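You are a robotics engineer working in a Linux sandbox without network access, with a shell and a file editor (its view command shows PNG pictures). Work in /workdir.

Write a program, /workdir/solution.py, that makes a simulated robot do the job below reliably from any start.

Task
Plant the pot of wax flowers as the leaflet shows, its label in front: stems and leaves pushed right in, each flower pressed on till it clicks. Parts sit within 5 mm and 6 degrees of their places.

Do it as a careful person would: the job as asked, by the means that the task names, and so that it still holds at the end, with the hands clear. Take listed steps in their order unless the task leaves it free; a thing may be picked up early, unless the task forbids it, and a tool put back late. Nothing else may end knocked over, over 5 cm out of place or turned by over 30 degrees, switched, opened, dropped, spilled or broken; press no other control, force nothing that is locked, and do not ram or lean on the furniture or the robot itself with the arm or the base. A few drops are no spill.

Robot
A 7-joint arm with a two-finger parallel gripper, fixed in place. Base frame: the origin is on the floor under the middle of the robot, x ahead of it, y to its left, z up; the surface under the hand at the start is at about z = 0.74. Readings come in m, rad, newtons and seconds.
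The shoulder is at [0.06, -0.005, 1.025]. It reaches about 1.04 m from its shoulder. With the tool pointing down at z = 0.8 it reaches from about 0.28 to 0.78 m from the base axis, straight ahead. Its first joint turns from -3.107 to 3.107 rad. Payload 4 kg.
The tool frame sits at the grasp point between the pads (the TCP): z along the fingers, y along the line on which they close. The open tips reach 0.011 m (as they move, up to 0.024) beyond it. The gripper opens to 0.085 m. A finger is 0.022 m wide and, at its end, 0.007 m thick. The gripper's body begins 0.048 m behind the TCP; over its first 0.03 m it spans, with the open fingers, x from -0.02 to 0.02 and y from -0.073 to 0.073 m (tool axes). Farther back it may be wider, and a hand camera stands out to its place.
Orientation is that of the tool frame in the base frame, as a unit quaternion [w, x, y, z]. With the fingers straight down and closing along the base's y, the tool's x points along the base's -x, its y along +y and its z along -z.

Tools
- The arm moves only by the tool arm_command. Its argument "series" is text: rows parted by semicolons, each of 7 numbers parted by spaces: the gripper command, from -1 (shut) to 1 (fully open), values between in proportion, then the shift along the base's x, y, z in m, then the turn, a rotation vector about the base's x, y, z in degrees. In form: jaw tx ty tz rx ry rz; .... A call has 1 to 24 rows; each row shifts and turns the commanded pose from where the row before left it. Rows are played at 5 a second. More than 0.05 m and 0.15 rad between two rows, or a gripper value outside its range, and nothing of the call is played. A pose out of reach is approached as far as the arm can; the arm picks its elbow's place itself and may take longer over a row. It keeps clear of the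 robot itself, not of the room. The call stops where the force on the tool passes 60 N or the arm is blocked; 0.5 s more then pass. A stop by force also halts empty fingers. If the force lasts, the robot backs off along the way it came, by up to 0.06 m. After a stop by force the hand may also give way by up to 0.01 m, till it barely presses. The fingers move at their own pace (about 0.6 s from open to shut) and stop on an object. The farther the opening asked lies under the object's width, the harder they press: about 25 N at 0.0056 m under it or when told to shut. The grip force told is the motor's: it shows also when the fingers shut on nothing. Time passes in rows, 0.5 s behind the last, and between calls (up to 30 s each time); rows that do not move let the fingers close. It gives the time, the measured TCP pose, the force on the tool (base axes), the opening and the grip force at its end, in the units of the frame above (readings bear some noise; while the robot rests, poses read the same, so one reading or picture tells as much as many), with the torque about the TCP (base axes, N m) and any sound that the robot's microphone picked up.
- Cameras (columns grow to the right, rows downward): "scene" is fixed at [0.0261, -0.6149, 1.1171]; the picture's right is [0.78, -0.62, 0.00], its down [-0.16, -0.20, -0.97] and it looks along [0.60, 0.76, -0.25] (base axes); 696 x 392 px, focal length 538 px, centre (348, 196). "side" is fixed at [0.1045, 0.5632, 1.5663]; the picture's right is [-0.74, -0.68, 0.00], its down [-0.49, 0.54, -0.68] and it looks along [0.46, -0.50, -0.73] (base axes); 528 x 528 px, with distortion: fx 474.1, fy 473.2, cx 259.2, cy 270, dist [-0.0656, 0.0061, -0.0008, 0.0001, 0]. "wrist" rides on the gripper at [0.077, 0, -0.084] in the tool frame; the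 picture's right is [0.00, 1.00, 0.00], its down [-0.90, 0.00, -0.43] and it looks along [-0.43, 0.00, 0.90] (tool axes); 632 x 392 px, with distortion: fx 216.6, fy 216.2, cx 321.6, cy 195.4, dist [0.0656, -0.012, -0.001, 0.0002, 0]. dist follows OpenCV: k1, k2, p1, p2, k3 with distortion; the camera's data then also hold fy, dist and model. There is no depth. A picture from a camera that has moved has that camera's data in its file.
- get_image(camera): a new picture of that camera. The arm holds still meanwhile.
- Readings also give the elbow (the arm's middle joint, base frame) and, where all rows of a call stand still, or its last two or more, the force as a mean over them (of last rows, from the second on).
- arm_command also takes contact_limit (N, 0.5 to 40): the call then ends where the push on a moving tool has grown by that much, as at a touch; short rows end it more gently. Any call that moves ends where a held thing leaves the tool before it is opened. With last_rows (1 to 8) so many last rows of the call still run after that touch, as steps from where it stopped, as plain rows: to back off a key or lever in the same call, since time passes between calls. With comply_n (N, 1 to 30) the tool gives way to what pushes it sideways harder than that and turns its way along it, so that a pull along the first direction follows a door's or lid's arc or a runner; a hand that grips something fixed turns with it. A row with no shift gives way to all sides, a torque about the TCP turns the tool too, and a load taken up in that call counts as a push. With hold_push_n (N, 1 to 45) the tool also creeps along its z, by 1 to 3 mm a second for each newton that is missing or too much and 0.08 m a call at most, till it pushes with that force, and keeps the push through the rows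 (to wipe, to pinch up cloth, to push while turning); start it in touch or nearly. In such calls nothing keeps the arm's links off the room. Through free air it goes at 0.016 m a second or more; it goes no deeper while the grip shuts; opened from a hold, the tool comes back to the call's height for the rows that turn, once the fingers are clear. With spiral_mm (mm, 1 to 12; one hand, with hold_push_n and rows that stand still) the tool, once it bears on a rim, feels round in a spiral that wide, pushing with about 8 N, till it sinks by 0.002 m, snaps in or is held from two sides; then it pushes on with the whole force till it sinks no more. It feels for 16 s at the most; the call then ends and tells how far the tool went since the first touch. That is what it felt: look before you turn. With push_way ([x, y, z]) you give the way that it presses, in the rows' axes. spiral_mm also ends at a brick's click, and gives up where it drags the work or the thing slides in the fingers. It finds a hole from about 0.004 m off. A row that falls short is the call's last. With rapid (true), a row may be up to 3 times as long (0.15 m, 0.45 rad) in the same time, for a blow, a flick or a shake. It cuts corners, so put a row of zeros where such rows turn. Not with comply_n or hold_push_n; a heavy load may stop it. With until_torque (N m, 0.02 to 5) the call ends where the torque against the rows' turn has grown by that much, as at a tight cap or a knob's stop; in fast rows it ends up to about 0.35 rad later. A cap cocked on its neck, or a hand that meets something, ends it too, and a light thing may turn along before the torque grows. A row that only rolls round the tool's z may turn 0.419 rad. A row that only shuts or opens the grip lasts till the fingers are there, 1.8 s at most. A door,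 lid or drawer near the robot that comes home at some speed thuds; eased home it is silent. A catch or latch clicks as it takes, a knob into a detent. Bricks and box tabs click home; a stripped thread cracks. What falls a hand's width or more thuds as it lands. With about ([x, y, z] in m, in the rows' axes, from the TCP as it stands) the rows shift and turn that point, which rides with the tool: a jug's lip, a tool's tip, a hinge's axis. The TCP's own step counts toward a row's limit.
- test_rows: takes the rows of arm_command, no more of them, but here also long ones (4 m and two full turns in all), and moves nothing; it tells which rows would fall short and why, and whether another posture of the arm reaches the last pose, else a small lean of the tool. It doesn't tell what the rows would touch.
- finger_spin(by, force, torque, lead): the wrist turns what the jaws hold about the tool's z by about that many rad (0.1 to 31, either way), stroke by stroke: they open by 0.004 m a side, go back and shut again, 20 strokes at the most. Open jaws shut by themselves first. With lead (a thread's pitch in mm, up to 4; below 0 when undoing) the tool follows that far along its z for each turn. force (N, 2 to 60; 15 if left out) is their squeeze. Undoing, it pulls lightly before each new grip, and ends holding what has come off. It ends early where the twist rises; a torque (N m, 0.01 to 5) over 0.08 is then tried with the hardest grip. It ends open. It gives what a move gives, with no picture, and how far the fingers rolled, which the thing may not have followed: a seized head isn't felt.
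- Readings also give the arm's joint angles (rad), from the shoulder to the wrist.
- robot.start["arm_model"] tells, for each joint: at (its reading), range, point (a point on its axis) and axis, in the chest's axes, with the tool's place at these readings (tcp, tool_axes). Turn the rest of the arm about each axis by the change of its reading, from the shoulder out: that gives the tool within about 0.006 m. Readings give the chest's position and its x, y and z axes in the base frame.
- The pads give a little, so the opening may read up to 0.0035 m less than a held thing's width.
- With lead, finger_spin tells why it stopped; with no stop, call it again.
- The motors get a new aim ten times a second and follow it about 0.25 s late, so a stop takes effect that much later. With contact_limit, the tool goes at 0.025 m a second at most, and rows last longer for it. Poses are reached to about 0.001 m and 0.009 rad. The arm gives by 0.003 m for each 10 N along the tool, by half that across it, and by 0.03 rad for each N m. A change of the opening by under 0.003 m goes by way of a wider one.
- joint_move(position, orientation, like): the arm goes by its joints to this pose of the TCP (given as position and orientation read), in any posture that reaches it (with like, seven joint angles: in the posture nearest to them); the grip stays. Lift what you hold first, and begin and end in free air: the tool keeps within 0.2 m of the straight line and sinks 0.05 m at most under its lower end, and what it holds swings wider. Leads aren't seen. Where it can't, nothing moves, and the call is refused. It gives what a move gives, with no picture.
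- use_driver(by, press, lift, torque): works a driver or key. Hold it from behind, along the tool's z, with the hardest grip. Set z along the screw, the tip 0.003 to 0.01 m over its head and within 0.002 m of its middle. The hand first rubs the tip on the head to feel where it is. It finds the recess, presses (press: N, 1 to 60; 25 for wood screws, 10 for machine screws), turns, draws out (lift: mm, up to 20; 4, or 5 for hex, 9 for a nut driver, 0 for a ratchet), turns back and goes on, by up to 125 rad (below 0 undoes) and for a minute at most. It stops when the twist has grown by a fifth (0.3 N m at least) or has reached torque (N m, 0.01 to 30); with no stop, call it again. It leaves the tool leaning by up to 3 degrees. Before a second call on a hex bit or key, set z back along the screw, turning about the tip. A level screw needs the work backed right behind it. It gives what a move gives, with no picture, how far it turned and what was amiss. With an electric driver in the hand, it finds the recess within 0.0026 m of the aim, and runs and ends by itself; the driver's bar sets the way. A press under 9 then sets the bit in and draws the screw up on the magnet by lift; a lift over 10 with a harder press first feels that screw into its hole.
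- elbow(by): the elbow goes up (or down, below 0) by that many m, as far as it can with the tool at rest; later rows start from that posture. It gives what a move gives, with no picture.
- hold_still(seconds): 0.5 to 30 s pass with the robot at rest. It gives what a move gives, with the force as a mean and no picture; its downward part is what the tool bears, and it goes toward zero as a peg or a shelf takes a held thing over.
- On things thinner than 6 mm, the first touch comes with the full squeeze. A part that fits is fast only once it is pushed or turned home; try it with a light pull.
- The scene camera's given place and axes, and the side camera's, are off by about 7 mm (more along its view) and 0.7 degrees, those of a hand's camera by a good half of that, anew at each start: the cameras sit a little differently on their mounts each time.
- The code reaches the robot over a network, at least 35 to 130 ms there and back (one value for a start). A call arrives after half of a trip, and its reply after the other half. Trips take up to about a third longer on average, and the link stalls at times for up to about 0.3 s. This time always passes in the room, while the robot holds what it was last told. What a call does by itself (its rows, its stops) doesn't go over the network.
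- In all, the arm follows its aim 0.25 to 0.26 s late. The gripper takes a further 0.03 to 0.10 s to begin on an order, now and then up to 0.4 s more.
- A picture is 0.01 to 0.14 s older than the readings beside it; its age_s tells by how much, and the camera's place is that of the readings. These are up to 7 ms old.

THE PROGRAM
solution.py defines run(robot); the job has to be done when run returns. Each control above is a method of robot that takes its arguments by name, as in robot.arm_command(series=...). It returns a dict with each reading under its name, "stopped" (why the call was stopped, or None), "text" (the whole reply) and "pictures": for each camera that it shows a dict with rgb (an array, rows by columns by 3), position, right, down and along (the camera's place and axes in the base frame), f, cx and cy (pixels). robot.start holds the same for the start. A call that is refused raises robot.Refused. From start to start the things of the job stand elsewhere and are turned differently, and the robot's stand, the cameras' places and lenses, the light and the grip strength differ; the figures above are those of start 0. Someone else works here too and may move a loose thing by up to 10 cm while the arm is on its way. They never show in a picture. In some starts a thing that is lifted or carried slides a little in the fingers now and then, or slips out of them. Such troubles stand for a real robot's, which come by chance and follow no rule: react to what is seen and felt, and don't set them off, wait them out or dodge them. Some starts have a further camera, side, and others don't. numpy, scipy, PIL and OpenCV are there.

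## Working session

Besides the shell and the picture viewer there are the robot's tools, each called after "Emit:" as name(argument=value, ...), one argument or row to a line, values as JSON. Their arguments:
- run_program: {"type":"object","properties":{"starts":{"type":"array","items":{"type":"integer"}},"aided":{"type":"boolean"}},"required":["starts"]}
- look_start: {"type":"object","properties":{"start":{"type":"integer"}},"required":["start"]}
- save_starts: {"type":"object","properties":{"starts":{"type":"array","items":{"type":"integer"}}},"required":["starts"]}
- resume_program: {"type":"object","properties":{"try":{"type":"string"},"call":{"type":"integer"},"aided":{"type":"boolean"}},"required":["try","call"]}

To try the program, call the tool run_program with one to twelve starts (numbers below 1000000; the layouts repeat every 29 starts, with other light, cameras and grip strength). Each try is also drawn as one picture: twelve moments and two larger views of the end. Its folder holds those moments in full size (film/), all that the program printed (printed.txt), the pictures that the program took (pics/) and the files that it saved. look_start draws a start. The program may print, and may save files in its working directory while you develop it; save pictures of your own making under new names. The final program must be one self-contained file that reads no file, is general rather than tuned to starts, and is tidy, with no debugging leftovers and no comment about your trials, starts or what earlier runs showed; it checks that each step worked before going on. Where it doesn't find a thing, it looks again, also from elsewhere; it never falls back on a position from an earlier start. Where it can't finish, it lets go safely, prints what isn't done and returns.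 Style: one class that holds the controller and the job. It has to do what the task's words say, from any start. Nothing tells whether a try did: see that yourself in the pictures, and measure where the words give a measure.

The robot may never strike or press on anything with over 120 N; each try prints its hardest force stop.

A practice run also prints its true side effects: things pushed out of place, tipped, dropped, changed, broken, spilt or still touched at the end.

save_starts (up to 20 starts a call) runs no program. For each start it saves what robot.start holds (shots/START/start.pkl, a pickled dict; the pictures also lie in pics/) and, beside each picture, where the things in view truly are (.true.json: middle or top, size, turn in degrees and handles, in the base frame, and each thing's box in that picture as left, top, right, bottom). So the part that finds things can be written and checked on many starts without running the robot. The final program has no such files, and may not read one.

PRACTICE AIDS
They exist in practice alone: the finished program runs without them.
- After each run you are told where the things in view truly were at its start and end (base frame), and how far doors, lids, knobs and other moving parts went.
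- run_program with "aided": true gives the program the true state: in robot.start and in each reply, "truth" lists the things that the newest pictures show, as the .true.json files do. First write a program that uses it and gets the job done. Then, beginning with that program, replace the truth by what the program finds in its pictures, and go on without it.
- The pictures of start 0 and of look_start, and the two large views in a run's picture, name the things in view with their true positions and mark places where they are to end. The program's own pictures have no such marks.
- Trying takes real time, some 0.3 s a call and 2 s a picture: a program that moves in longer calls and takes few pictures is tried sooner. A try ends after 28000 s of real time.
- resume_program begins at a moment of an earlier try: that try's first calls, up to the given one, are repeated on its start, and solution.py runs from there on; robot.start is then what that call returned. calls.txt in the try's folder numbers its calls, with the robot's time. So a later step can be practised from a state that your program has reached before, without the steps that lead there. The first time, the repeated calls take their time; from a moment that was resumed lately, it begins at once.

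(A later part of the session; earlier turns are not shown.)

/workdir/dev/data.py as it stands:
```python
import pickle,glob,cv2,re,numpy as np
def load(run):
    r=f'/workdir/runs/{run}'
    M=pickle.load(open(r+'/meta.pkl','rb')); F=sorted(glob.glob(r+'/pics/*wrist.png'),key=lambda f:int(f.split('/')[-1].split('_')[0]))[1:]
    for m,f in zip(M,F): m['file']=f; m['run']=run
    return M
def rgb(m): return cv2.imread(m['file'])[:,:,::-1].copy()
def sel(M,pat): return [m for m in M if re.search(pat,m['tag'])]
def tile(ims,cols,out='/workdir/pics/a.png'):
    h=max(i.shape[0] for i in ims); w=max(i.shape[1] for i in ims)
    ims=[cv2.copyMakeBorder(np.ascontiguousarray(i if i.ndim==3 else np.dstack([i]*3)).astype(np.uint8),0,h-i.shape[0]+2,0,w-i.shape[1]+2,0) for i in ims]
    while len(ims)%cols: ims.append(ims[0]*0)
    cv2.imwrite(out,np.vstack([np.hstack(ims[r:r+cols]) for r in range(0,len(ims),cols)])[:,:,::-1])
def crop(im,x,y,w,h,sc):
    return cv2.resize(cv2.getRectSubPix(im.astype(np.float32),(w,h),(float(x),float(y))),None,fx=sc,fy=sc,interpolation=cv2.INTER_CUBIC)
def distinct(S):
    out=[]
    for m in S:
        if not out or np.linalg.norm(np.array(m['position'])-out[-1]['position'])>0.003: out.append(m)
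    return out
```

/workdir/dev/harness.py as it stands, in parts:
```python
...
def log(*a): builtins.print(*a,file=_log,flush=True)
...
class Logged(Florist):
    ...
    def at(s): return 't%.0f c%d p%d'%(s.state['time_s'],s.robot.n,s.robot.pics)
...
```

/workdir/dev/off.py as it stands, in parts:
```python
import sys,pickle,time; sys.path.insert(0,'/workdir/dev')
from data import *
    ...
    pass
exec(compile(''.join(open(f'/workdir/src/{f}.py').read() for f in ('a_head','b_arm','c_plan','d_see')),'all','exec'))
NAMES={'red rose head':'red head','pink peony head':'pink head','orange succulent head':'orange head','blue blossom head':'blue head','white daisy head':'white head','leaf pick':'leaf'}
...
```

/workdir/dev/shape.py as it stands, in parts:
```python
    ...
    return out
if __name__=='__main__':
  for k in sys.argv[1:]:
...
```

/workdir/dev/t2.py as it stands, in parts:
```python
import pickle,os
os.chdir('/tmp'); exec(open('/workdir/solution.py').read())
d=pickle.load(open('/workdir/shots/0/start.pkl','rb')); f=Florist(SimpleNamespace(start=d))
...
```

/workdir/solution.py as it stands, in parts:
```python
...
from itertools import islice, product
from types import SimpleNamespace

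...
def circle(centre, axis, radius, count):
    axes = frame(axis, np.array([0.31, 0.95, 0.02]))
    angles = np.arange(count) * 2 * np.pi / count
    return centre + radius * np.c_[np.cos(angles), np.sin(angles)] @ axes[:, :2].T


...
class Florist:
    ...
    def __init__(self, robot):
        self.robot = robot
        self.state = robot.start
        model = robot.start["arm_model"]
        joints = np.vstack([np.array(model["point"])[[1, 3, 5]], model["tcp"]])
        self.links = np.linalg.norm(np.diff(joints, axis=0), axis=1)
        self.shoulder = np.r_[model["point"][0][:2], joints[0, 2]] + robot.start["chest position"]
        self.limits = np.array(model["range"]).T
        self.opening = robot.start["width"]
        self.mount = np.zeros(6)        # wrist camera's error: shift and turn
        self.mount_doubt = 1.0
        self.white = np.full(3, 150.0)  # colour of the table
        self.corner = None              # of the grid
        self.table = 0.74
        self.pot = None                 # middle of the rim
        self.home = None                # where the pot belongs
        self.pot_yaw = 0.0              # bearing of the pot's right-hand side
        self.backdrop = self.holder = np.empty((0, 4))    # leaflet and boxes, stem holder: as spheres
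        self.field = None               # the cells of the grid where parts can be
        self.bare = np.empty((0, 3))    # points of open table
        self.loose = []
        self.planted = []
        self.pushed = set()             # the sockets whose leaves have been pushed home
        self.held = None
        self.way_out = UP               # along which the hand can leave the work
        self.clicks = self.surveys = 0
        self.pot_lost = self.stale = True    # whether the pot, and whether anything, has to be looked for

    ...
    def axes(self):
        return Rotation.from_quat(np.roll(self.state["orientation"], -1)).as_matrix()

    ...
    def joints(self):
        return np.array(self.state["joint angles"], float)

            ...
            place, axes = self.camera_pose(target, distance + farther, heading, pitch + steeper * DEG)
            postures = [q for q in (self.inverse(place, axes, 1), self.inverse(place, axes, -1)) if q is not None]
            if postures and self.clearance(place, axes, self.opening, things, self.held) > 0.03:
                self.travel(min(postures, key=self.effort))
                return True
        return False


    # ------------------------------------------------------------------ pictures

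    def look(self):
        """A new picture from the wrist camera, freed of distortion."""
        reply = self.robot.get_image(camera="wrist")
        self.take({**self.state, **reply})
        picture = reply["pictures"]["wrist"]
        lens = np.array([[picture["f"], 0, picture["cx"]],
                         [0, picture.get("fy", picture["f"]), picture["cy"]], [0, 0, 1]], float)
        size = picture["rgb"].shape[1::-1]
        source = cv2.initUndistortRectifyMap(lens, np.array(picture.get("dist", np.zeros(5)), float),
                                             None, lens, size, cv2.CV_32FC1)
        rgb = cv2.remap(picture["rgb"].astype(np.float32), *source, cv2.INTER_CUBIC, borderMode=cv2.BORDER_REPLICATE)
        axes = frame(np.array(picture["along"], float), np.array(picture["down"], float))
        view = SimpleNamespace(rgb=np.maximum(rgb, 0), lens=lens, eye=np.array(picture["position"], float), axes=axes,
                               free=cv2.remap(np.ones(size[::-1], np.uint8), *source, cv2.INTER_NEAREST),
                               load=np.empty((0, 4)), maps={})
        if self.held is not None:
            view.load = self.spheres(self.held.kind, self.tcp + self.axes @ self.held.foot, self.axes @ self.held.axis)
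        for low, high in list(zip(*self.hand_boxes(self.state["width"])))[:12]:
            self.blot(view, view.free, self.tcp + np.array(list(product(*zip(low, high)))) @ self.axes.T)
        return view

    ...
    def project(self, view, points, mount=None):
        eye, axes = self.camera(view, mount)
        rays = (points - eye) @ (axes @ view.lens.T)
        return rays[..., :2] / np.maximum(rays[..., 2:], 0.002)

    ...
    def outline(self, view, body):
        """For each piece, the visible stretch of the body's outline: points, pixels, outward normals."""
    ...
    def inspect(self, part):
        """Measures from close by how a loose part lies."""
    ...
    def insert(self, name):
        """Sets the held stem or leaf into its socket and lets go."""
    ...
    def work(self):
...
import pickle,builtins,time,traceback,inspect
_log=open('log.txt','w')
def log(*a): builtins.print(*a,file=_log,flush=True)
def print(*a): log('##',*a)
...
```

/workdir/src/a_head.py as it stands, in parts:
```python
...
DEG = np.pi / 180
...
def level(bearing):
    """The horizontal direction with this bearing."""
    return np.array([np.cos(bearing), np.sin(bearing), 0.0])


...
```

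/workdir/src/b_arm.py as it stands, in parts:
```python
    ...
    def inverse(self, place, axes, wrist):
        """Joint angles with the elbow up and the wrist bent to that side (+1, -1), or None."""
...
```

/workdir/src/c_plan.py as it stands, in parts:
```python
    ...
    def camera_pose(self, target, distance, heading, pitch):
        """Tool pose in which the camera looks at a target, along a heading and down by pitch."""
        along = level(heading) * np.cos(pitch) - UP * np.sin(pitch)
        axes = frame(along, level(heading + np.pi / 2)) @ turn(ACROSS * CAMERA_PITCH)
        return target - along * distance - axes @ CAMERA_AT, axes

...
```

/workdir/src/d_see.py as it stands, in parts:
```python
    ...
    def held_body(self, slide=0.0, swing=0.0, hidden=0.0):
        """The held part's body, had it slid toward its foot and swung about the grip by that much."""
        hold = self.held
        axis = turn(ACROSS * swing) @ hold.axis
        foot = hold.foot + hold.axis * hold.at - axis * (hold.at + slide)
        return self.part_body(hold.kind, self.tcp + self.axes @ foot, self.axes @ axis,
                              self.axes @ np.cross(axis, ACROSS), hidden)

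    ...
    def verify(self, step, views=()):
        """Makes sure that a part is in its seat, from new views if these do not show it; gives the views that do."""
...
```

```bash
cd /workdir; grep -c . runs/027*/log.txt; grep -H -A1 "^##" runs/027*/log.txt | cut -c1-160; cut -c1-150 runs/027_start0/log.txt | head -230
```

```text
runs/027_start0/log.txt:308
runs/027_start32/log.txt:319
runs/027_start44/log.txt:293
runs/027_start57/log.txt:304
runs/027_start0/log.txt:## Setback: the leaf is not in the hand.
runs/027_start0/log.txt-   t809 c587 p157
--
runs/027_start0/log.txt:## Setback: the arm was stopped on its way.
runs/027_start0/log.txt-   t896 c650 p177
runs/027_start0/log.txt:## Setback: the leaf is not in the hand.
runs/027_start0/log.txt-   t897 c651 p177
--
runs/027_start0/log.txt:## Setback: a move was refused.
runs/027_start0/log.txt-   t928 c683 p185
--
runs/027_start0/log.txt:## The pot is planted.
runs/027_start0/log.txt-END t1137 c816 p220
--
runs/027_start32/log.txt:## Setback: a move was refused.
runs/027_start32/log.txt-   t42 c37 p9
--
runs/027_start32/log.txt:## Setback: the leaf is not where it was.
runs/027_start32/log.txt-   t829 c570 p156
--
runs/027_start32/log.txt:## Setback: a move was refused.
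runs/027_start32/log.txt-   t866 c607 p167
--
runs/027_start32/log.txt:## Setback: a move was refused.
runs/027_start32/log.txt-   t903 c642 p175
--
runs/027_start32/log.txt:## Setback: a move was refused.
runs/027_start32/log.txt-   t937 c675 p183
--
runs/027_start32/log.txt:## The pot is planted.
runs/027_start32/log.txt-END t1249 c878 p233
--
runs/027_start44/log.txt:## Setback: the leaf has slid in the fingers.
runs/027_start44/log.txt-   t776 c551 p153
--
runs/027_start44/log.txt:## Setback: the leaf is not in the hand.
runs/027_start44/log.txt-   t841 c586 p160
--
runs/027_start44/log.txt:## The pot is planted.
runs/027_start44/log.txt-END t1146 c795 p210
--
runs/027_start57/log.txt:## Setback: the blue head is not where it was.
runs/027_start57/log.txt-   t368 c283 p82
--
runs/027_start57/log.txt:## Setback: the leaf has slid in the fingers.
runs/027_start57/log.txt-   t1012 c724 p189
--
runs/027_start57/log.txt:## The pot is planted.
runs/027_start57/log.txt-END t1198 c839 p211
    pot score [0.73 0.11]
  !! posture off [ 0.0655 -0.0413  0.      2.1928  0.      0.3007 -0.    ] [-0.152 -0.033 -0.213  2.187 -0.002  0.298 -0.002]
  !! posture off [ 0.0655 -0.0413  0.      2.1928  0.      0.3007 -0.    ] [-0.148 -0.037 -0.201  2.187 -0.044  0.302  0.054]
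    pot score [0.64 0.03]
    leaflet 0.85
    holder 0.72
 found 12 True t47 c37 p13 12 views
  pot fit [-0.3 0.9 -0.4] 179.7 [0.96 0.98 0.92 0.96] [2.7 1.5 3.2 3.6 -2.4 -1.5] t71 c47 p17
    label [-0.31]
move pot 23 [-0.0 0.0 0.0] t75 c49 p18
    pot [-0.3 1.0 -0.4] -0.3 0.96 t81 c53 p19
  pot fit [-0.6 0.8 -0.6] 0.1 [0.93 0.98 0.92 0.95] [2.6 1.4 3.5 3.9 -2.3 -1.4] t112 c67 p23
    label [0.33]
long stem t116 c69 p24 lean 20 at 0.143 skew 0 room 36.6 cost 0.0
    tracked [-0.2 0.9 0.1] tilt 1/1 0.95 moved 1.1 t124 c74 p25
    tracked [-0.1 1.1 0.1] tilt 1/1 0.96 moved 0.2 t125 c76 p26
    tracked [0.3 1.1 -0.1] tilt 2/1 0.98 moved 0.3 t128 c80 p27
    pot [-0.9 -0.3 -0.6] 0.2 0.90 t137 c87 p29
    hold 0.96 slide 0 swing 0 [-0.6 -1.2  0. ]
    inhand [0.5 0.5 -0.9] tilt 1/1 w 0.0124
  fit centre room 60.0 cost 0.0
    pot [-0.9 0.3 -0.6] 0.2 0.95 t139 c89 p30
    hold 0.96 slide 0 swing 0 [ 0.1  0.3 -0.3]
    inhand [0.2 0.1 -0.1] tilt 0/1 w 0.0124
    pot [-1.0 0.2 -0.6] 0.1 0.94 t141 c91 p31
    hold 0.97 slide 0 swing 0 [-0.2  0.5  0.7]
    inhand [-0.2 0.5 -0.5] tilt 1/0 w 0.0124
  press 3 [-0.3 0.7 36.1] [-1.3 -0.3 0.7] [0.0, -0.6, 0.2] True
    inside [0.91]
  press 8 [-1.3 -0.3 0.7] [0.0 -1.5 0.3] [0.0, 0.6, -0.4] True
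    verify long stem 0.94 top off [-2.5 3.4 1.1] err [0.1 -0.8 0.3] tilt 2/2 t150 c99 p33
medium stem t150 c99 p33 lean 10 at 0.108 skew 0 room 29.5 cost 0.0
    tracked [-0.3 0.9 -0.4] tilt 0/0 0.93 moved 1.4 t156 c103 p34
    tracked [-0.2 0.7 -0.5] tilt 0/0 0.95 moved 0.2 t158 c106 p35
    tracked [-0.4 0.8 -0.4] tilt 0/0 0.96 moved 0.3 t162 c111 p36
    pot [-0.3 -0.1 -0.6] 0.1 0.94 t169 c117 p38
    hold 0.95 slide 0 swing 1 [ 1.4 -0.5  0.1]
    inhand [0.1 0.3 -0.0] tilt 14/15 w 0.0123
  fit back left room 16.0 cost 0.2
    pot [-0.6 0.4 -0.6] 0.1 0.94 t173 c121 p39
    hold 0.94 slide 0 swing 0 [0.5 0.3 0.5]
    inhand [-0.3 0.6 -0.5] tilt 14/14 w 0.0123
    pot [-0.3 0.6 -0.6] 0.1 0.91 t174 c123 p40
    hold 0.95 slide -2 swing 0 [-0.9 -0.7 -1.2]
    inhand [-0.3 0.6 -1.2] tilt 14/14 w 0.0123
  press 3 [-0.2 0.4 36.4] [1.6 0.2 1.8] [0.9, 0.3, 1.0] True
    inside [0.9]
  press 8 [1.6 0.2 1.8] [1.7 0.1 1.6] [1.1, 0.3, 0.1] True
    verify medium stem 0.91 top off [3.0 -0.3 1.1] err [-0.4 0.3 0.4] tilt 16/16 t183 c130 p42
medium stem t183 c130 p42 lean 10 at 0.108 skew 0 room 42.9 cost 0.0
    tracked [-0.6 0.4 -0.4] tilt 0/0 0.94 moved 1.2 t188 c134 p43
    tracked [-0.3 0.4 -0.4] tilt 0/0 0.95 moved 0.3 t190 c137 p44
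    tracked [-0.1 0.2 -0.5] tilt 0/0 0.97 moved 0.3 t193 c141 p45
    pot [-0.5 0.1 -0.6] 0.0 0.90 t205 c148 p47
    hold 0.95 slide 0 swing 0 [-0.7  0.1 -0.1]
    inhand [-0.5 -0.1 -0.5] tilt 14/14 w 0.0125
  fit back right room 17.4 cost 0.1
    pot [-0.4 -0.0 -0.6] -0.1 0.88 t210 c152 p48
    hold 0.88 slide 2 swing 3 [5.4 0.2 0.3]
    inhand [2.3 0.0 -0.1] tilt 12/14 w 0.0125
    pot [-0.5 0.4 -0.6] -0.1 0.86 t212 c154 p49
    hold 0.84 slide 0 swing -1 [-2.1 -0.1 -0.1]
    inhand [0.7 -0.3 0.1] tilt 15/16 w 0.0125
  press 3 [0.6 0.1 37.1] [0.0 -0.4 0.9] [-0.3, 0.0, 0.7] True
    inside [0.89]
  press 8 [0.0 -0.4 0.9] [0.1 -1.1 0.8] [0.4, -0.3, 0.2] True
    verify medium stem 0.80 top off [3.6 1.5 -0.3] err [0.2 0.1 -0.8] tilt 16/16 t221 c163 p51
short stem t221 c163 p51 lean 0 at 0.073 skew 0 room 22.6 cost 0.0
    tracked [-0.2 0.5 -0.0] tilt 0/0 0.91 moved 1.4 t228 c168 p52
    tracked [-0.1 0.6 0.0] tilt 0/0 0.93 moved 0.1 t229 c170 p53
    tracked [-0.1 0.4 0.0] tilt 0/0 0.95 moved 0.2 t232 c174 p54
    pot [-0.0 0.8 -0.6] -0.1 0.88 t239 c180 p56
    hold 0.94 slide 0 swing 0 [-0.9 -0.7 -0.2]
    inhand [-0.9 -0.6 -0.7] tilt 13/14 w 0.0126
  fit front left room 20.9 cost 0.0
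    pot [-0.4 1.0 -0.6] -0.1 0.91 t244 c184 p57
    hold 0.94 slide 0 swing 1 [0.3 0.  0. ]
    inhand [-0.1 -1.0 -0.5] tilt 14/14 w 0.0126
    pot [-0.3 1.0 -0.6] -0.0 0.89 t245 c186 p58
    hold 0.93 slide 0 swing 1 [ 0.6  0.3 -0.1]
    inhand [0.2 -1.0 -0.6] tilt 15/14 w 0.0126
  press 3 [0.5 -0.1 37.0] [-0.0 0.8 1.6] [-0.8, 1.4, 0.8] True
    inside [0.19]
    pot [-0.3 1.1 -0.6] 0.0 0.92 t251 c191 p60
    hold 0.94 slide 0 swing 1 [ 1.  -0.3  0.2]
    inhand [-0.1 -0.1 -1.2] tilt 15/15 w 0.0126
    pot [-0.4 0.9 -0.6] 0.0 0.92 t252 c193 p61
    hold 0.93 slide 0 swing 0 [-0.7  0.3  0.1]
    inhand [0.1 -0.1 -0.4] tilt 13/14 w 0.0126
  press 3 [0.2 0.2 36.9] [-1.4 -0.5 1.3] [-0.7, -0.1, 0.0] True
    inside [0.46]
  press 8 [-1.4 -0.5 1.3] [-1.4 -0.6 1.3] [-0.2, -0.5, 1.2] True
    verify short stem 0.85 top off [1.4 0.3 1.1] err [-0.5 -0.2 0.6] tilt 15/16 t262 c202 p63
short stem t262 c202 p63 lean 0 at 0.073 skew 0 room 37.5 cost 0.0
    tracked [0.1 -1.0 -0.0] tilt 0/0 0.91 moved 0.8 t269 c207 p64
    tracked [0.3 -0.9 0.0] tilt 0/0 0.93 moved 0.2 t271 c210 p65
    tracked [0.4 -1.1 0.0] tilt 0/0 0.95 moved 0.3 t275 c215 p66
    pot [-0.2 1.3 -0.6] 0.1 0.89 t283 c221 p68
    hold 0.94 slide 0 swing 0 [-0.4 -0.9  0.3]
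    inhand [0.4 -0.5 -0.2] tilt 14/14 w 0.0128
  fit front right room 20.2 cost 0.0
    pot [-0.6 1.1 -0.6] -0.0 0.88 t287 c224 p69
    hold 0.94 slide 0 swing 0 [ 0.   0.  -0.1]
    inhand [-0.4 -0.5 -0.1] tilt 14/14 w 0.0128
    pot [-0.8 1.0 -0.6] -0.0 0.90 t288 c226 p70
    hold 0.92 slide 0 swing 1 [ 0.2 -0.3  0.1]
    inhand [0.1 -0.5 -0.1] tilt 14/14 w 0.0128
  press 3 [-0.7 -0.0 36.2] [0.4 -0.7 1.0] [0.8, 0.1, -0.6] True
    inside [0.89]
  press 8 [0.4 -0.7 1.0] [0.3 -0.4 0.9] [0.7, 0.0, -0.2] True
    verify short stem 0.74 top off [0.8 0.4 0.5] err [-0.9 -0.4 -1.0] tilt 15/14 t298 c234 p72
  inspected blue head True [-0.6 1.4 0.0] tilt 0/0 0.97 3 t317 c247 p75
    verify short stem 0.85 top off [1.2 0.2 -0.7] err [-0.7 -0.5 -2.2] tilt 15/14 t335 c255 p77
blue head t335 c255 p77 lean 0 at 0.018 skew 0 room 51.0 cost 0.0
    tracked [-1.4 0.4 -0.0] tilt 0/0 0.95 moved 0.5 t343 c261 p78
    tracked [-1.7 0.7 -0.0] tilt 0/0 0.96 moved 0.4 t344 c263 p79
    tracked [-1.7 0.7 -0.0] tilt 0/0 0.86 moved 0.4 t348 c268 p80
    pot [-0.7 0.2 -0.6] -0.1 0.89 t354 c273 p82
    drift 0.1 0.80
    inhand [-0.9 0.7 0.1] tilt 14/14 w 0.0455
  fit front right room 25.2 cost 0.0
    pot [-0.6 0.8 -0.6] -0.2 0.93 t357 c276 p83
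    drift 0.1 0.82
    inhand [-0.4 0.8 0.1] tilt 14/14 w 0.0455
    stem top short stem 0.87 top off [0.8 0.1 0.2] err [-0.8 0.4 1.7] tilt 15/14 t357 c276 p83
   t361 c280 p83 ['heard: snap']
  press 4 [0.2 -0.0 10.9] [-0.5 0.2 1.1] [0.0, -1.0, 0.6] True
    verify blue head 0.92 top off [2.0 0.4 -0.6] err [-2.6 -0.8 -1.3] tilt 15/16 t364 c284 p84
  inspected pink head True [0.0 0.2 0.0] tilt 0/0 0.96 3 t405 c300 p87
    verify short stem 0.72 top off [1.4 0.0 -0.0] err [-0.3 -0.3 -0.4] tilt 15/16 t421 c308 p89
pink head t421 c308 p89 lean 0 at 0.019 skew 0 room 36.8 cost 0.0
    tracked [-0.3 0.4 -0.0] tilt 0/0 0.95 moved 0.4 t426 c311 p90
    tracked [-0.3 0.4 0.0] tilt 0/0 0.96 moved 0.3 t427 c313 p91
    tracked [-0.2 0.7 0.0] tilt 0/0 0.94 moved 0.6 t430 c317 p92
    pot [0.0 0.9 -0.6] -0.2 0.92 t439 c324 p94
    drift 0.0 0.83
    inhand [-0.4 0.9 0.2] tilt 14/14 w 0.0446
  fit front left room 17.8 cost 0.0
    pot [-0.1 0.8 -0.6] -0.1 0.94 t441 c326 p95
    drift -0.0 0.83
    inhand [-0.4 1.0 -0.0] tilt 14/14 w 0.0446
    stem top short stem 0.87 top off [-2.0 1.2 -0.2] err [0.3 -0.3 0.3] tilt 16/16 t441 c326 p95
   t445 c329 p95 ['heard: snap']
  press 4 [0.3 -0.2 11.5] [-0.1 -0.1 0.7] [0.3, 0.4, 0.8] True
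    verify pink head 0.96 top off [2.8 0.2 1.1] err [-0.7 0.3 -0.4] tilt 16/16 t448 c333 p96
  inspected white head True [-0.3 0.6 0.0] tilt 0/0 0.86 3 t470 c343 p99
    verify medium stem 0.90 top off [2.8 1.0 0.6] err [-0.5 1.3 0.0] tilt 16/16 t486 c350 p101
white head t486 c350 p101 lean 0 at 0.017 skew 0 room 50.0 cost 0.0
    tracked [-0.1 0.3 -0.0] tilt 0/0 0.96 moved 0.5 t492 c354 p102
    tracked [0.2 -0.2 -0.0] tilt 0/0 0.93 moved 0.8 t493 c356 p103
    tracked [0.3 0.5 0.0] tilt 0/0 0.85 moved 0.7 t497 c361 p104
    pot [0.2 0.5 -0.6] -0.1 0.91 t505 c367 p106
    drift -0.3 0.61
    inhand [0.5 -1.5 0.5] tilt 14/13 w 0.0431
  fit back right room 32.6 cost 0.0
    pot [-0.3 0.7 -0.6] -0.1 0.87 t507 c369 p107
    drift -0.2 0.59
    inhand [-0.1 -0.8 1.1] tilt 14/13 w 0.0431
    stem top medium stem 0.86 top off [3.1 -0.4 -0.4] err [-0.3 -1.2 0.2] tilt 16/16 t507 c369 p107
   t510 c371 p107 ['heard: snap']
  press 4 [-0.2 -0.3 10.3] [0.3 -0.4 -0.0] [-0.3, 0.3, 0.8] True
    verify white head 0.54 top off [0.5 -0.2 -0.3] err [-4.2 -0.1 -1.0] tilt 14/16 t513 c375 p108
  inspected orange head True [-0.4 1.4 0.0] tilt 0/0 0.92 3 t530 c387 p111
    verify medium stem 0.81 top off [3.7 -0.1 0.5] err [-0.0 0.3 -0.0] tilt 16/16 t548 c395 p113
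orange head t548 c395 p113 lean 10 at 0.019 skew 0 room 49.1 cost 0.0
    tracked [-1.0 -0.5 0.2] tilt 0/0 0.95 moved 0.6 t555 c400 p114
    tracked [-1.3 -0.4 0.2] tilt 0/0 0.91 moved 0.2 t556 c402 p115
    tracked [-1.8 -0.4 0.3] tilt 0/0 0.92 moved 0.4 t560 c407 p116
    pot [-0.0 -0.1 -0.6] -0.1 0.88 t569 c414 p118
    drift 0.0 0.82
    inhand [-0.7 -0.2 0.2] tilt 14/15 w 0.0461
  fit back left room 21.0 cost 0.0
    pot [-0.0 0.2 -0.6] -0.1 0.91 t572 c417 p119
    drift 0.0 0.82
    inhand [-1.4 -0.2 0.7] tilt 14/15 w 0.0461
    stem top medium stem 0.85 top off [-3.4 -2.4 0.2] err [0.1 0.2 0.2] tilt 16/16 t572 c417 p119
   t576 c421 p119 ['heard: snap']
  press 4 [0.3 0.0 11.7] [-1.6 -0.6 -0.1] [0.4, 0.7, 0.1] True
    verify orange head 0.89 top off [5.2 0.6 1.0] err [0.2 -0.7 0.1] tilt 16/16 t579 c425 p120
  inspected red head True [-0.0 0.9 0.5] tilt 0/0 0.88 3 t609 c441 p123
    verify long stem 0.77 top off [-3.5 3.3 -0.2] err [-0.1 0.1 -1.0] tilt 2/2 t628 c449 p125
red head t628 c449 p125 lean 0 at 0.024 skew 0 room 30.4 cost 0.0
    tracked [0.3 -0.2 -0.5] tilt 0/0 0.95 moved 1.2 t636 c454 p126
    tracked [-0.1 0.1 -0.5] tilt 0/0 0.84 moved 0.6 t637 c456 p127
    tracked [-1.1 -0.1 -0.5] tilt 0/0 0.92 moved 0.4 t641 c461 p128
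    pot [-0.7 -0.1 -0.6] -0.1 0.95 t650 c468 p130
    drift 0.2 0.91
    inhand [-1.5 1.0 -0.7] tilt 0/1 w 0.0407
  fit centre room 30.6 cost 0.0
    pot [-0.7 -0.2 -0.6] -0.0 0.88 t653 c471 p131
    drift 0.2 0.91
    inhand [-1.3 0.6 -0.7] tilt 0/1 w 0.0407
    stem top long stem 0.83 top off [-5.6 -1.2 0.1] err [0.0 0.4 0.9] tilt 2/2 t653 c471 p131
   t657 c474 p131 ['heard: snap']
  press 4 [-0.4 0.4 10.9] [1.0 -1.5 1.4] [0.9, -1.0, 0.6] True
    verify red head 0.92 top off [3.7 0.1 -0.3] err [-0.8 -0.6 -0.6] tilt 1/2 t660 c478 p132
leaf t660 c478 p132 lean 40 at 0.058 skew 0 room 23.2 cost 0.7
    tracked [0.2 -0.9 0.2] tilt 90/90 yaw 0 0.96 moved 0.8 t674 c485 p133
    tracked [-0.1 -0.9 -0.1] tilt 90/90 yaw 0 0.96 moved 0.4 t675 c487 p134
    tracked [-0.3 -0.9 -0.4] tilt 90/90 yaw 0 0.96 moved 0.3 t678 c491 p135
    pot [-0.6 0.9 -0.6] 0.1 0.91 t695 c500 p137
    hold 0.25 slide 0 swing 0 [ 0.  -0.1 -0. ]
    inhand [-1.4 -0.0 0.2] tilt 25/28 w 0.0061
  fit left room 14.6 cost 1.9
    pot [-0.2 0.4 -0.6] 0.2 0.89 t699 c504 p138
    hold 0.84 slide 0 swing 0 [ 0.  -0.1 -0. ]
    inhand [-1.5 0.0 1.7] tilt 25/28 w 0.0061
    pot [-0.0 -0.7 -0.6] 0.2 0.80 t701 c506 p139
    hold 0.80 slide 2 swing 0 [ 1.3 -0.   1.5]
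    inhand [0.6 -0.7 2.5] tilt 25/28 w 0.0061
  press 3 [-0.2 0.3 22.0] [0.3 1.2 14.3] [-0.6, -0.2, 0.0] True
  press 5 [0.3 1.2 14.3] [-1.0 0.2 13.9] [-0.8, 1.2, 0.4] True
    pot [0.1 -1.3 -0.6] 0.2 0.82 t706 c511 p140
    hold 0.81 slide 2 swing 0 [1.5 0.2 1.6]
    inhand [2.1 0.0 4.5] tilt 25/29 w 0.0061
    pot [0.2 -1.2 -0.6] 0.2 0.85 t707 c513 p141
    hold 0.81 slide 0 swing -1 [-0.7  0.1  0.7]
    inhand [2.5 -0.1 3.8] tilt 26/29 w 0.0061
  press 3 [0.1 0.2 20.7] [0.4 -0.1 12.2] [-0.9, 0.8, 0.6] True
  press 5 [0.4 -0.1 12.2] [-0.5 0.1 12.2] [-0.4, 0.4, 0.1] True
    pot [-0.2 -0.5 -0.6] 0.2 0.87 t712 c518 p142
    hold 0.77 slide 0 swing 0 [0. 0. 0.]
    inhand [1.1 0.6 4.3] tilt 25/29 w 0.0061
    pot [-0.0 -0.7 -0.6] 0.2 0.85 t713 c520 p143
    hold 0.79 slide 0 swing -1 [-0.8  0.   0.6]
    inhand [2.2 0.7 4.1] tilt 26/29 w 0.0061
  press 3 [0.1 0.0 21.6] [-0.5 -0.2 11.7] [0.1, 0.7, 0.1] True
  press 5 [-0.5 -0.2 11.7] [-1.1 0.4 12.0] [-0.5, 0.3, 1.3] True
    pot [-0.3 -0.4 -0.6] 0.2 0.87 t718 c525 p144
    hold 0.80 slide 0 swing 0 [0.2 0.2 0. ]
```

View /workdir/runs/027_start0/film.png

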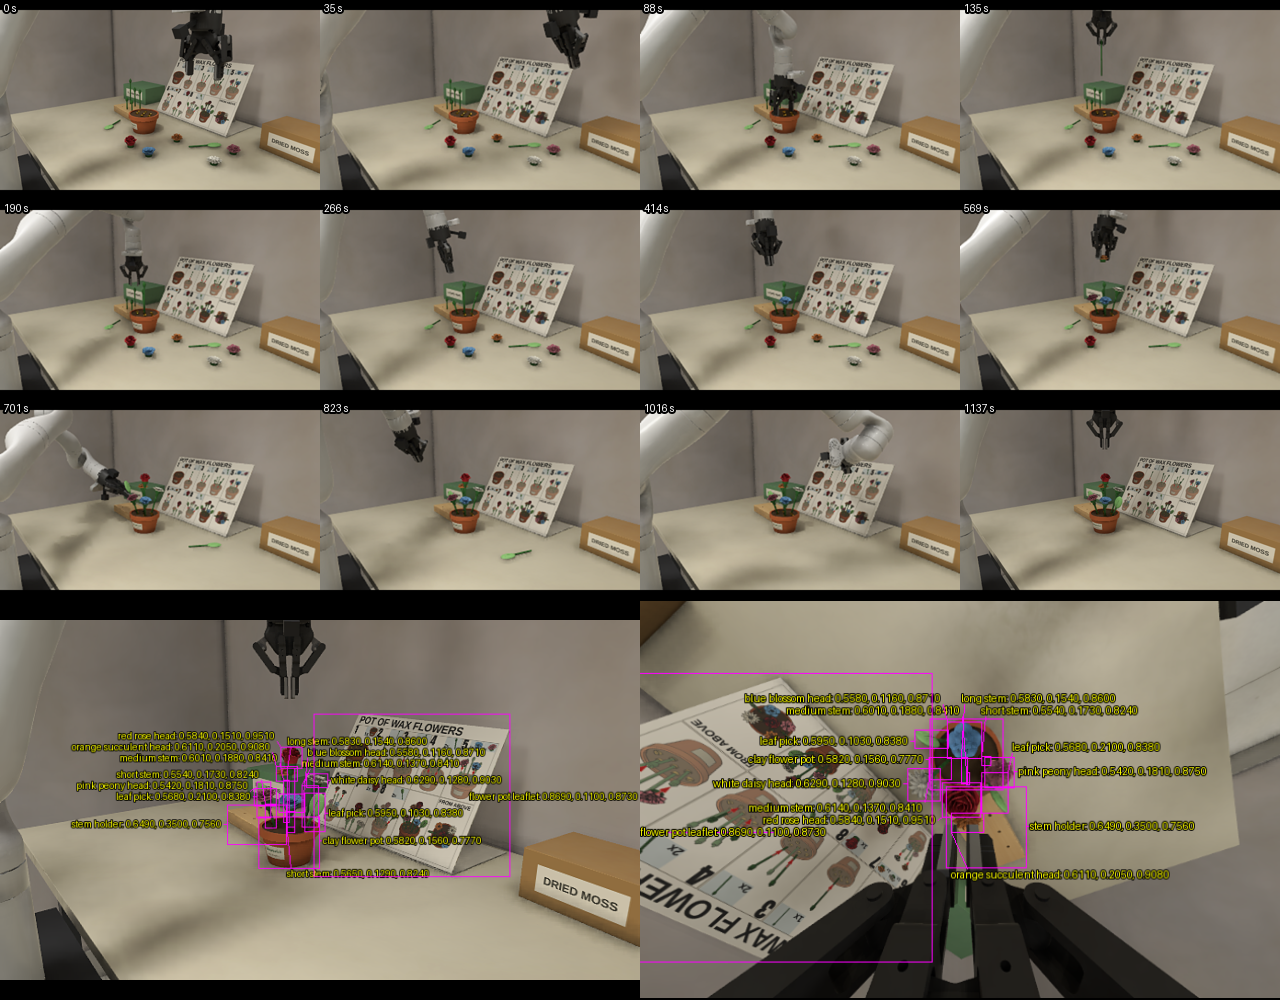

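```bash
cd /workdir; cat > dev/lf.sh <<'EOF'
#!/bin/bash
# leaf stage of a log, compact
awk '/verify red head/ && !s {s=1; next} s' /workdir/runs/$1/log.txt | grep -v "^    pot \|verify.*head\|posture off" | cut -c1-140
EOF
chmod +x dev/lf.sh; dev/lf.sh 027_start0 | tail -n +24; echo ======; dev/lf.sh 027_start44
```

```text
  press 3 [0.1 0.0 21.6] [-0.5 -0.2 11.7] [0.1, 0.7, 0.1] True
  press 5 [-0.5 -0.2 11.7] [-1.1 0.4 12.0] [-0.5, 0.3, 1.3] True
    hold 0.80 slide 0 swing 0 [0.2 0.2 0. ]
    inhand !![2.3 -0.1 4.9] tilt 25/28 w 0.0061
    hold 0.82 slide -2 swing -3 [-3.6 -0.4  0.2]
    inhand [0.7 0.2 2.4] tilt 28/28 w 0.0061
  press 3 [-0.1 0.1 22.2] [0.4 -0.8 -0.5] [0.4, 0.5, -0.3] False
    inside [0.73]
    blade leaf 0.76 top off [3.0 -0.1 14.2] err !![-0.6 0.1 12.8] tilt 26/26 t751 c549 p149
  blade error -55.3 proud 14.3 ('true yaw 59', '[-0.4 2.2 1.5]')
    blade leaf 0.84 top off [2.2 -1.0 0.5] err [-0.2 -0.3 -0.5] tilt 26/26 t778 c570 p153
  blade error 1.5 proud 0.5 ('true yaw -0', '[-0.3 1.2 1.0]')
leaf t778 c570 p153 lean 105 at 0.058 skew 0 room 38.2 cost 0.1
    tracked [1.0 0.5 -0.3] tilt 90/90 yaw 0 0.97 moved 0.8 t789 c576 p154
    tracked [0.8 0.4 -0.2] tilt 90/90 yaw 0 0.96 moved 0.2 t790 c578 p155
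    tracked [0.4 0.3 -0.1] tilt 90/90 yaw 0 0.97 moved 0.5 t793 c581 p156
  set down [ 0.641 -0.14   0.745] [-0.97  0.23 -0.  ] t796 c584 p157
  !! stop t807 c586 p157 stopped in row 6: the held thing left the tool; the commanded pose is now the measured one
## Setback: the leaf is not in the hand.
   t809 c587 p157
    leaflet 0.82
    holder 0.77
 found 1 True t850 c621 p169 12 views
    leaf True [ 0.642 -0.14   0.745] [-0.2 0.8 0.0] tilt 90/90 yaw -0
  pot fit [-0.5 0.7 -0.1] -0.0 [0.88 0.9  0.93 0.95] [2.8 1.4 3.0 1.5 -3.2 -1.0] t875 c636 p173
leaf t875 c636 p173 lean 40 at 0.058 skew 0 room 23.2 cost 0.5
    tracked [-0.7 -0.5 -0.9] tilt 90/90 yaw -0 0.96 moved 0.7 t886 c641 p174
    tracked [-0.8 -0.3 -1.0] tilt 90/90 yaw -0 0.96 moved 0.2 t887 c643 p175
    tracked [-1.2 -0.2 -1.5] tilt 90/90 yaw -0 0.96 moved 0.7 t890 c646 p176
  !! stop t896 c650 p177 the held thing left the tool; the commanded pose is now the measured one
   t896 c650 p177 ['heard: thud']
## Setback: the arm was stopped on its way.
   t896 c650 p177
## Setback: the leaf is not in the hand.
   t897 c651 p177
  refused joint_move it found no way there; nothing moved
  refused joint_move it found no way there; nothing moved
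  refused joint_move it found no way there; nothing moved
  refused joint_move it found no way there; nothing moved
  refused joint_move it found no way there; nothing moved
## Setback: a move was refused.
   t928 c683 p185
    leaflet 0.83
    holder 0.77
 found 1 True t966 c715 p197 12 views
    leaf True [ 0.719 -0.126  0.745] [-0.2 1.0 0.0] tilt 90/90 yaw 0
  pot fit [-0.4 0.7 -0.1] 1.1 [0.89 0.87 0.89 0.93] [3.2 1.1 3.0 0.7 -4.4 -0.4] t991 c729 p201
leaf t991 c729 p201 lean 40 at 0.058 skew 0 room 23.2 cost 0.0
    tracked [-0.3 -0.9 -0.4] tilt 90/90 yaw 0 0.96 moved 0.6 t1001 c735 p202
    tracked [-0.3 -0.9 -0.4] tilt 90/90 yaw 1 0.96 moved 0.1 t1004 c738 p203
    tracked [-0.5 -0.9 -0.6] tilt 90/90 yaw 0 0.96 moved 0.2 t1006 c741 p204
    hold 0.66 slide 0 swing 3 [ 2.1 -0.1 -2.1]
    inhand [0.2 -0.2 -1.0] tilt 22/22 w 0.0058
  fit right room 11.8 cost 2.1
    hold 0.86 slide 0 swing 0 [ 0. -0. -0.]
    inhand [-0.2 -0.1 -1.1] tilt 25/25 w 0.0058
    hold 0.85 slide 0 swing 1 [ 0.5  0.3 -0.7]
    inhand [-0.6 0.3 -0.9] tilt 24/25 w 0.0058
  press 3 [-0.5 -0.5 21.3] [-1.2 0.1 0.1] [0.3, 0.8, -0.3] False
    inside [0.65]
    blade leaf 0.89 top off [2.6 -1.2 2.8] err [-0.6 -0.8 -1.2] tilt 26/27 t1069 c776 p212
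  blade error 80.0 proud 2.8 ('true yaw -81', '[0.7 -1.7 4.0]')
    blade leaf 0.90 top off [1.8 -1.2 0.7] err [-0.6 0.1 0.2] tilt 26/26 t1105 c801 p216
  blade error 0.8 proud 0.7 ('true yaw 1', '[-0.2 -1.5 0.5]')
## The pot is planted.
END t1137 c816 p220
======
  inspected leaf True [-0.9 0.4 0.0] tilt 90/90 yaw 0 0.99 3 t743 c527 p146
leaf t743 c527 p146 lean 40 at 0.058 skew 0 room 23.2 cost 0.5
    tracked [-0.4 -0.9 -0.5] tilt 90/90 yaw 0 0.96 moved 0.2 t752 c532 p147
    tracked [-0.5 -1.1 -0.6] tilt 90/90 yaw 0 0.96 moved 0.3 t753 c534 p148
    tracked [-0.6 -0.7 -0.8] tilt 90/90 yaw 0 0.96 moved 0.4 t756 c537 p149
    hold 0.75 slide 2 swing 0 [ 1.  -0.3  1.5]
    inhand [1.2 -0.2 1.1] tilt 25/25 w 0.0062
  fit left room 12.5 cost 1.9
    hold 0.86 slide 0 swing -1 [-1.6 -0.5  0.5]
    inhand [0.3 -0.9 1.1] tilt 26/25 w 0.0062
    hold 0.88 slide 6 swing -13 [-8.3 -0.1 12.4]
    inhand !![3.1 -1.0 6.0] tilt 38/24 w 0.0062
## Setback: the leaf has slid in the fingers.
   t776 c551 p153
  set down [0.548 0.333 0.745] [-0.99  0.12  0.  ] t777 c552 p153
  press 2 [0.3 0.0 19.5] [0.7 0.3 -0.5] [-0.2, 0.1, 1.2] True
  inspected leaf True [-0.8 -0.2 0.0] tilt 90/90 yaw -0 0.99 3 t823 c571 p156
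leaf t823 c571 p156 lean 40 at 0.058 skew 0 room 23.2 cost 0.0
    tracked [-0.4 0.3 -0.5] tilt 90/90 yaw -0 0.96 moved 0.2 t833 c576 p157
    tracked [-0.7 0.1 -0.8] tilt 90/90 yaw -0 0.96 moved 0.5 t834 c578 p158
    tracked [-0.8 0.1 -1.0] tilt 90/90 yaw -0 0.96 moved 0.2 t837 c582 p159
  !! stop t840 c585 p160 stopped in row 5: the held thing left the tool; the commanded pose is now the measured one
## Setback: the leaf is not in the hand.
   t841 c586 p160
    leaflet 0.82
    holder 0.79
 found 2 True t891 c627 p172 12 views
    leaf True [ 0.603 -0.256  0.745] [-0.7 0.3 0.0] tilt 90/90 yaw -0
    leaf True [0.548 0.327 0.745] [-1.7 0.5 0.0] tilt 90/90 yaw 0
  pot fit [-0.6 0.1 -0.5] 1.0 [0.85 0.91 0.86 0.91] [0.5 -1.8 -6.8 -4.2 7.0 -0.5] t916 c642 p176
leaf t916 c642 p176 lean 40 at 0.058 skew 0 room 23.2 cost 0.3
    tracked [-1.0 -0.1 -1.2] tilt 90/90 yaw -0 0.96 moved 0.3 t927 c648 p177
    tracked [-0.8 -0.3 -0.9] tilt 90/90 yaw -0 0.96 moved 0.3 t928 c650 p178
    tracked [-1.0 0.0 -1.2] tilt 90/90 yaw -0 0.96 moved 0.4 t930 c653 p179
    hold 0.77 slide 0 swing 0 [ 0.   0.5 -0. ]
    inhand [-0.9 0.3 -1.0] tilt 25/25 w 0.006
  fit left room 12.8 cost 1.9
    hold 0.92 slide 0 swing 0 [-0.1  0.  -0.1]
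    inhand [-0.2 0.5 -1.5] tilt 25/25 w 0.006
    hold 0.92 slide 2 swing -3 [-1.3 -0.   3.4]
    inhand [1.2 0.3 0.2] tilt 28/25 w 0.006
  press 3 [0.1 -0.2 22.1] [-0.0 -1.3 13.6] [0.4, 0.2, -1.6] True
  press 5 [-0.0 -1.3 13.6] [-0.5 0.1 -0.6] [1.0, -1.2, 0.2] False
    inside [0.78]
    blade leaf 0.54 top off [4.0 -4.4 1.5] err !![-0.8 -0.2 -9.9] tilt 27/27 t974 c685 p187
  blade error 73.2 proud 1.6 ('true yaw -88', '[1.3 2.9 11.4]')
    blade leaf 0.86 top off [3.7 1.2 1.6] err [-0.1 0.4 0.6] tilt 27/26 t1005 c705 p191
  blade error 0.1 proud 1.7 ('true yaw -2', '[-0.5 1.7 1.1]')
leaf t1005 c705 p191 lean 40 at 0.058 skew 0 room 23.2 cost 0.5
    tracked [-0.6 0.5 -0.7] tilt 90/90 yaw -0 0.96 moved 0.5 t1020 c712 p192
    tracked [-0.7 0.2 -0.8] tilt 90/90 yaw -0 0.96 moved 0.3 t1021 c714 p193
    tracked [-0.8 0.4 -1.0] tilt 90/90 yaw -0 0.96 moved 0.3 t1024 c718 p194
    hold 0.50 slide 0 swing 0 [0.1 0.1 0. ]
    inhand [-0.8 -0.0 0.6] tilt 25/24 w 0.006
  fit right room 11.6 cost 2.1
    hold 0.81 slide 0 swing 0 [0.4 0.7 0.1]
    inhand [-0.0 0.4 -0.2] tilt 25/25 w 0.006
    hold 0.87 slide 2 swing 0 [0.7 0.1 1.5]
    inhand [0.6 1.1 1.3] tilt 25/24 w 0.006
  press 3 [0.4 0.3 21.7] [-0.4 0.4 10.9] [0.5, -0.2, 0.3] True
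  press 5 [-0.4 0.4 10.9] [0.4 -0.1 0.3] [0.7, 0.5, 0.0] False
    inside [0.8]
    blade leaf 0.53 top off [3.2 -1.2 -0.1] err !![-0.7 -1.6 -13.5] tilt 27/27 t1080 c755 p202
  blade error 80.1 proud -0.1 ('true yaw 81', '[1.4 -2.0 13.4]')
    blade leaf 0.92 top off [2.6 4.0 0.9] err [-0.4 -1.3 -0.1] tilt 26/26 t1114 c779 p206
  blade error -1.6 proud 1.0 ('true yaw -4', '[3.4 -1.1 1.0]')
## The pot is planted.
END t1146 c795 p210
```

```bash
cd /workdir; cat > dev/rp.py <<'EOF'
import sys,pickle,glob,cv2,os,time,numpy as np
sys.path.insert(0,'/workdir/dev')
from data import tile,crop
def replies(run):
    f=open(f'/workdir/runs/{run}/replies.pkl','rb'); R=[]
    while True:
        try: R.append(pickle.load(f))
        except EOFError: return R
def picfiles(run): return sorted(glob.glob(f'/workdir/runs/{run}/pics/*wrist.png'),key=lambda f:int(f.split('/')[-1].split('_')[0]))
class Stop(BaseException): pass
class Replay:
    class Refused(Exception): pass
    def __init__(s,run,upto=None): s.R=replies(run); s.F=picfiles(run); s.start=s.R[0][2]; s.n=0; s.pics=0; s.upto=upto
    def __getattr__(s,name):
        def call(**k):
            s.n+=1
            if s.n>=len(s.R) or s.upto and s.n>s.upto: raise Stop()
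            nm,kk,o=s.R[s.n]
            assert nm==name,(s.n,nm,name)
            if isinstance(o,str): raise s.Refused(o)
            if name=='get_image':
                s.pics+=1; o=dict(o,pictures={'wrist':dict(o['pictures']['wrist'],rgb=cv2.imread(s.F[s.pics])[:,:,::-1].copy())})
            return o
        return call
def module(run=None):
    src=open(f'/workdir/runs/{run}/solution.py' if run else '/workdir/solution.py').read().replace("open('log.txt','w')","open('/tmp/replay_log.txt','w')")
    g={'__name__':'sol'}; exec(compile(src,'sol','exec'),g); return g
KEEP=('state','opening','mount','mount_doubt','white','corner','table','pot','home','pot_yaw','backdrop','holder','field','bare','loose','planted','pushed','held','pot_lost','stale','surveys')
def snapshots(run):
    """State of the controller just before each picture, by replay of the run's own program."""
    f=f'/tmp/snap_{run}.pkl'
    if os.path.exists(f): return pickle.load(open(f,'rb'))
    import copy,inspect
    g=module(run); S={}
    class Snap(g['Logged']):
        def look(s):
            v=super().look(); d={k:getattr(s,k) for k in KEEP}
            d['state']={k:x for k,x in s.state.items() if k!='pictures'}
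            d['loose']=[g['SimpleNamespace'](**{**vars(p),'views':[],'seen':[w.n for w in p.views]}) for p in s.loose]; d['planted']=list(s.planted); d['pushed']=set(s.pushed)
            d['held']=s.held and g['SimpleNamespace'](**{**vars(s.held),'view':None,'seen':getattr(getattr(s.held,'view',None),'n',None)})
            d['by']=[fr.function for fr in inspect.stack(0)[1:6]]; d['call']=s.robot.n; d['T']=s.T; d['picture']={k:x for k,x in s.state['pictures']['wrist'].items() if k!='rgb'}
            S[v.n]=d; return v
    s=Snap(Replay(run))
    try: s.work()
    except Stop: pass
    except AssertionError as e: print('diverged',run,e)
    pickle.dump(S,open(f,'wb')); return S
if __name__=='__main__':
    for r in sys.argv[1:]: t=time.time(); print(r,len(snapshots(r)),round(time.time()-t))
EOF
cat > dev/at.py <<'EOF'
import sys; sys.path.insert(0,'/workdir/dev')
from rp import *
exec(compile(''.join(open(f'/workdir/src/{f}.py').read() for f in ('a_head','b_arm','c_plan','d_see','e_job')),'all','exec'))
np.set_printoptions(precision=4,suppress=True,linewidth=200)
def mm(v): return '['+' '.join('%.1f'%(x*1000) for x in v)+']'
class At(Florist):
    def __init__(s,run):
        s.run=run; s.S=snapshots(run); s.F=picfiles(run); s.D={}
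        class R:
            start=replies(run)[0][2]
            def get_image(r,camera): return dict(s.S[s.n]['state'],pictures={'wrist':dict(s.S[s.n]['picture'],rgb=cv2.imread(s.F[s.n])[:,:,::-1].copy())})
        super().__init__(R())
    def goto(s,n):
        import copy
        s.n=n; s.__dict__.update({k:copy.deepcopy(s.S[n][k]) for k in KEEP}); s.T=s.S[n]['T']; v=s.look(); v.n=n; return v
    def debug(s,*a): s.D[a[0]]=a[1:]
    def near(s,kind,c): return min((t for t in s.T if t['kind']==kind),key=lambda t:np.linalg.norm(t['centre']-c),default=None)
    def by(s,name): return [n for n,d in s.S.items() if name in d['by']]
    def draw(s,v,bodies,half=(60,50),sc=4,at=None,gain=1.):
        c=s.project(v,at if at is not None else bodies[0].place+bodies[0].axes@np.vstack([p.points for p in bodies[0].pieces]).mean(0)).round()+.5
        im=np.ascontiguousarray(crop(v.rgb*gain,*c,2*half[0],2*half[1],sc).clip(0,255).astype(np.uint8))
        for b in bodies:
            for pc,_,px,_,_ in s.outline(v,b):
                for q in (px-c+half)*sc-.5: cv2.circle(im,q.round().astype(int).tolist(),1,(255,0,255) if pc.shade=='green' else (0,255,255),-1)
        return im
EOF
(python dev/rp.py 027_start0 027_start32 & python dev/rp.py 027_start44 027_start57; wait)
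python - <<'EOF'
import sys; sys.path.insert(0,'/workdir/dev')
from rp import *
np.set_printoptions(precision=2,suppress=True,linewidth=200)
for r in ('027_start0','027_start32'):
    R=replies(r); last=None
    for i,(n,k,o) in enumerate(R):
        if isinstance(o,str) and not isinstance(R[i-1][2],str): print(r,i,'from',np.array(last['joint angles']),'to',np.array(k['like']),np.array(k['position']),o)
        elif not isinstance(o,str): last=o
EOF
```

```text
027_start0 220 48
027_start32 233 44
027_start44 210 52
027_start57 211 53
027_start0 676 from [-0.49  0.1   0.02  1.71 -0.01  0.94  0.02] to [-0.53 -0.28  0.    2.15 -0.    0.86  0.  ] [ 0.33 -0.16  1.05] it found no way there; nothing moved
027_start0 678 from [-0.5  -0.09  0.03  1.93 -0.    0.9   0.01] to [-0.53 -0.28  0.    2.15 -0.    0.86  0.  ] [ 0.33 -0.16  1.05] it found no way there; nothing moved
027_start0 680 from [-0.5  -0.19  0.03  2.05  0.    0.87  0.01] to [-0.53 -0.28  0.    2.15 -0.    0.86  0.  ] [ 0.33 -0.16  1.05] it found no way there; nothing moved
027_start0 683 from [-0.5  -0.21  0.03  2.07  0.    0.87  0.01] to [-0.51 -0.23  0.01  2.1   0.    0.87  0.  ] [ 0.34 -0.16  1.06] it found no way there; nothing moved
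027_start32 29 from [-0.64  0.18  0.03  1.62 -0.01  0.95  0.02] to [-0.68 -0.2   0.    2.1  -0.    0.83  0.  ] [ 0.32 -0.21  1.05] it found no way there; nothing moved
027_start32 31 from [-0.64 -0.01  0.04  1.86 -0.01  0.89  0.01] to [-0.68 -0.2   0.    2.1  -0.    0.83  0.  ] [ 0.32 -0.21  1.05] it found no way there; nothing moved
027_start32 33 from [-0.65 -0.11  0.04  1.98 -0.01  0.86  0.01] to [-0.68 -0.2   0.    2.1  -0.    0.83  0.  ] [ 0.32 -0.21  1.05] it found no way there; nothing moved
027_start32 35 from [-0.65 -0.15  0.04  2.04 -0.01  0.85  0.02] to [-0.68 -0.2   0.    2.1  -0.    0.83  0.  ] [ 0.32 -0.21  1.05] it found no way there; nothing moved
027_start32 37 from [-0.65 -0.18  0.04  2.07 -0.01  0.84  0.02] to [-0.68 -0.2   0.    2.1  -0.    0.83  0.  ] [ 0.32 -0.21  1.05] it found no way there; nothing movedTraceback (most recent call last):
  File "<stdin>", line 7, in <module>
KeyError: 'joint angles'
```

```bash
cd /workdir; cat > /tmp/l1.py <<'EOF'
exec(open('dev/at.py').read())
ims=[]
for r,ns in (('027_start0',(137,138,139,143)),('027_start44',(151,152,153,183)),('027_start57',None)):
    s=At(r)
    if ns is None: ns=[n for n in s.by('observe') if s.S[n]['held'] and s.S[n]['held'].kind=='leaf'][-7:-3]
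    for n in ns:
        v=s.goto(n); b=s.held_body()
        ims.append(s.draw(v,[b],(60,85),3,at=s.tcp+s.axes@(s.held.foot+s.held.axis*0.066),gain=1.3))
tile(ims,4)
s=At('027_start0'); s.goto(5)
for reach,pitch in ((0.36,88),(0.36,84),(0.36,80),(0.33,80),(0.36,76),(0.33,76),(0.55,104),(0.52,104),(0.57,106)):
    p,a=s.camera_pose(np.r_[s.shoulder[:2],s.table]+reach*level(0),0.42,np.pi,pitch*DEG); w=p-a[:,2]*s.links[2]-s.shoulder
    print(reach,pitch,p,np.hypot(*w[:2]).round(3),s.inverse(p,a,1))
EOF
python /tmp/l1.py
```

```text
0.36 88 [ 0.3975 -0.0001  1.052 ] 0.214 [ 0.     -0.2001  0.      2.0985  0.      0.833  -0.    ]
0.36 84 [ 0.4194 -0.0001  1.0528] 0.256 [ 0.     -0.1013  0.      1.9913  0.      0.9112 -0.    ]
0.36 80 [ 0.4412 -0.0001  1.0521] 0.298 [ 0.     -0.0031  0.      1.881   0.      0.9931 -0.    ]
0.33 80 [ 0.4112 -0.0001  1.0521] 0.268 [ 0.     -0.0753  0.      1.9493  0.      0.9971 -0.    ]
0.36 76 [ 0.4629 -0.0001  1.0499] 0.341 [ 0.      0.0952  0.      1.7671  0.      1.0786 -0.    ]
0.33 76 [ 0.4329 -0.0001  1.0499] 0.311 [ 0.      0.025   0.      1.8432  0.      1.0727 -0.    ]
0.55 104 [ 0.5024 -0.0001  1.0337] 0.246 [ 0.     -0.0413  0.      2.1928  0.      0.3007 -0.    ]
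0.52 104 [ 0.4724 -0.0001  1.0337] 0.216 [ 0.     -0.1168  0.      2.2587  0.      0.3102 -0.    ]
0.57 106 [ 0.5122 -0.0001  1.0298] 0.247 [ 0.     -0.0192  0.      2.214   0.      0.2225 -0.    ]
```

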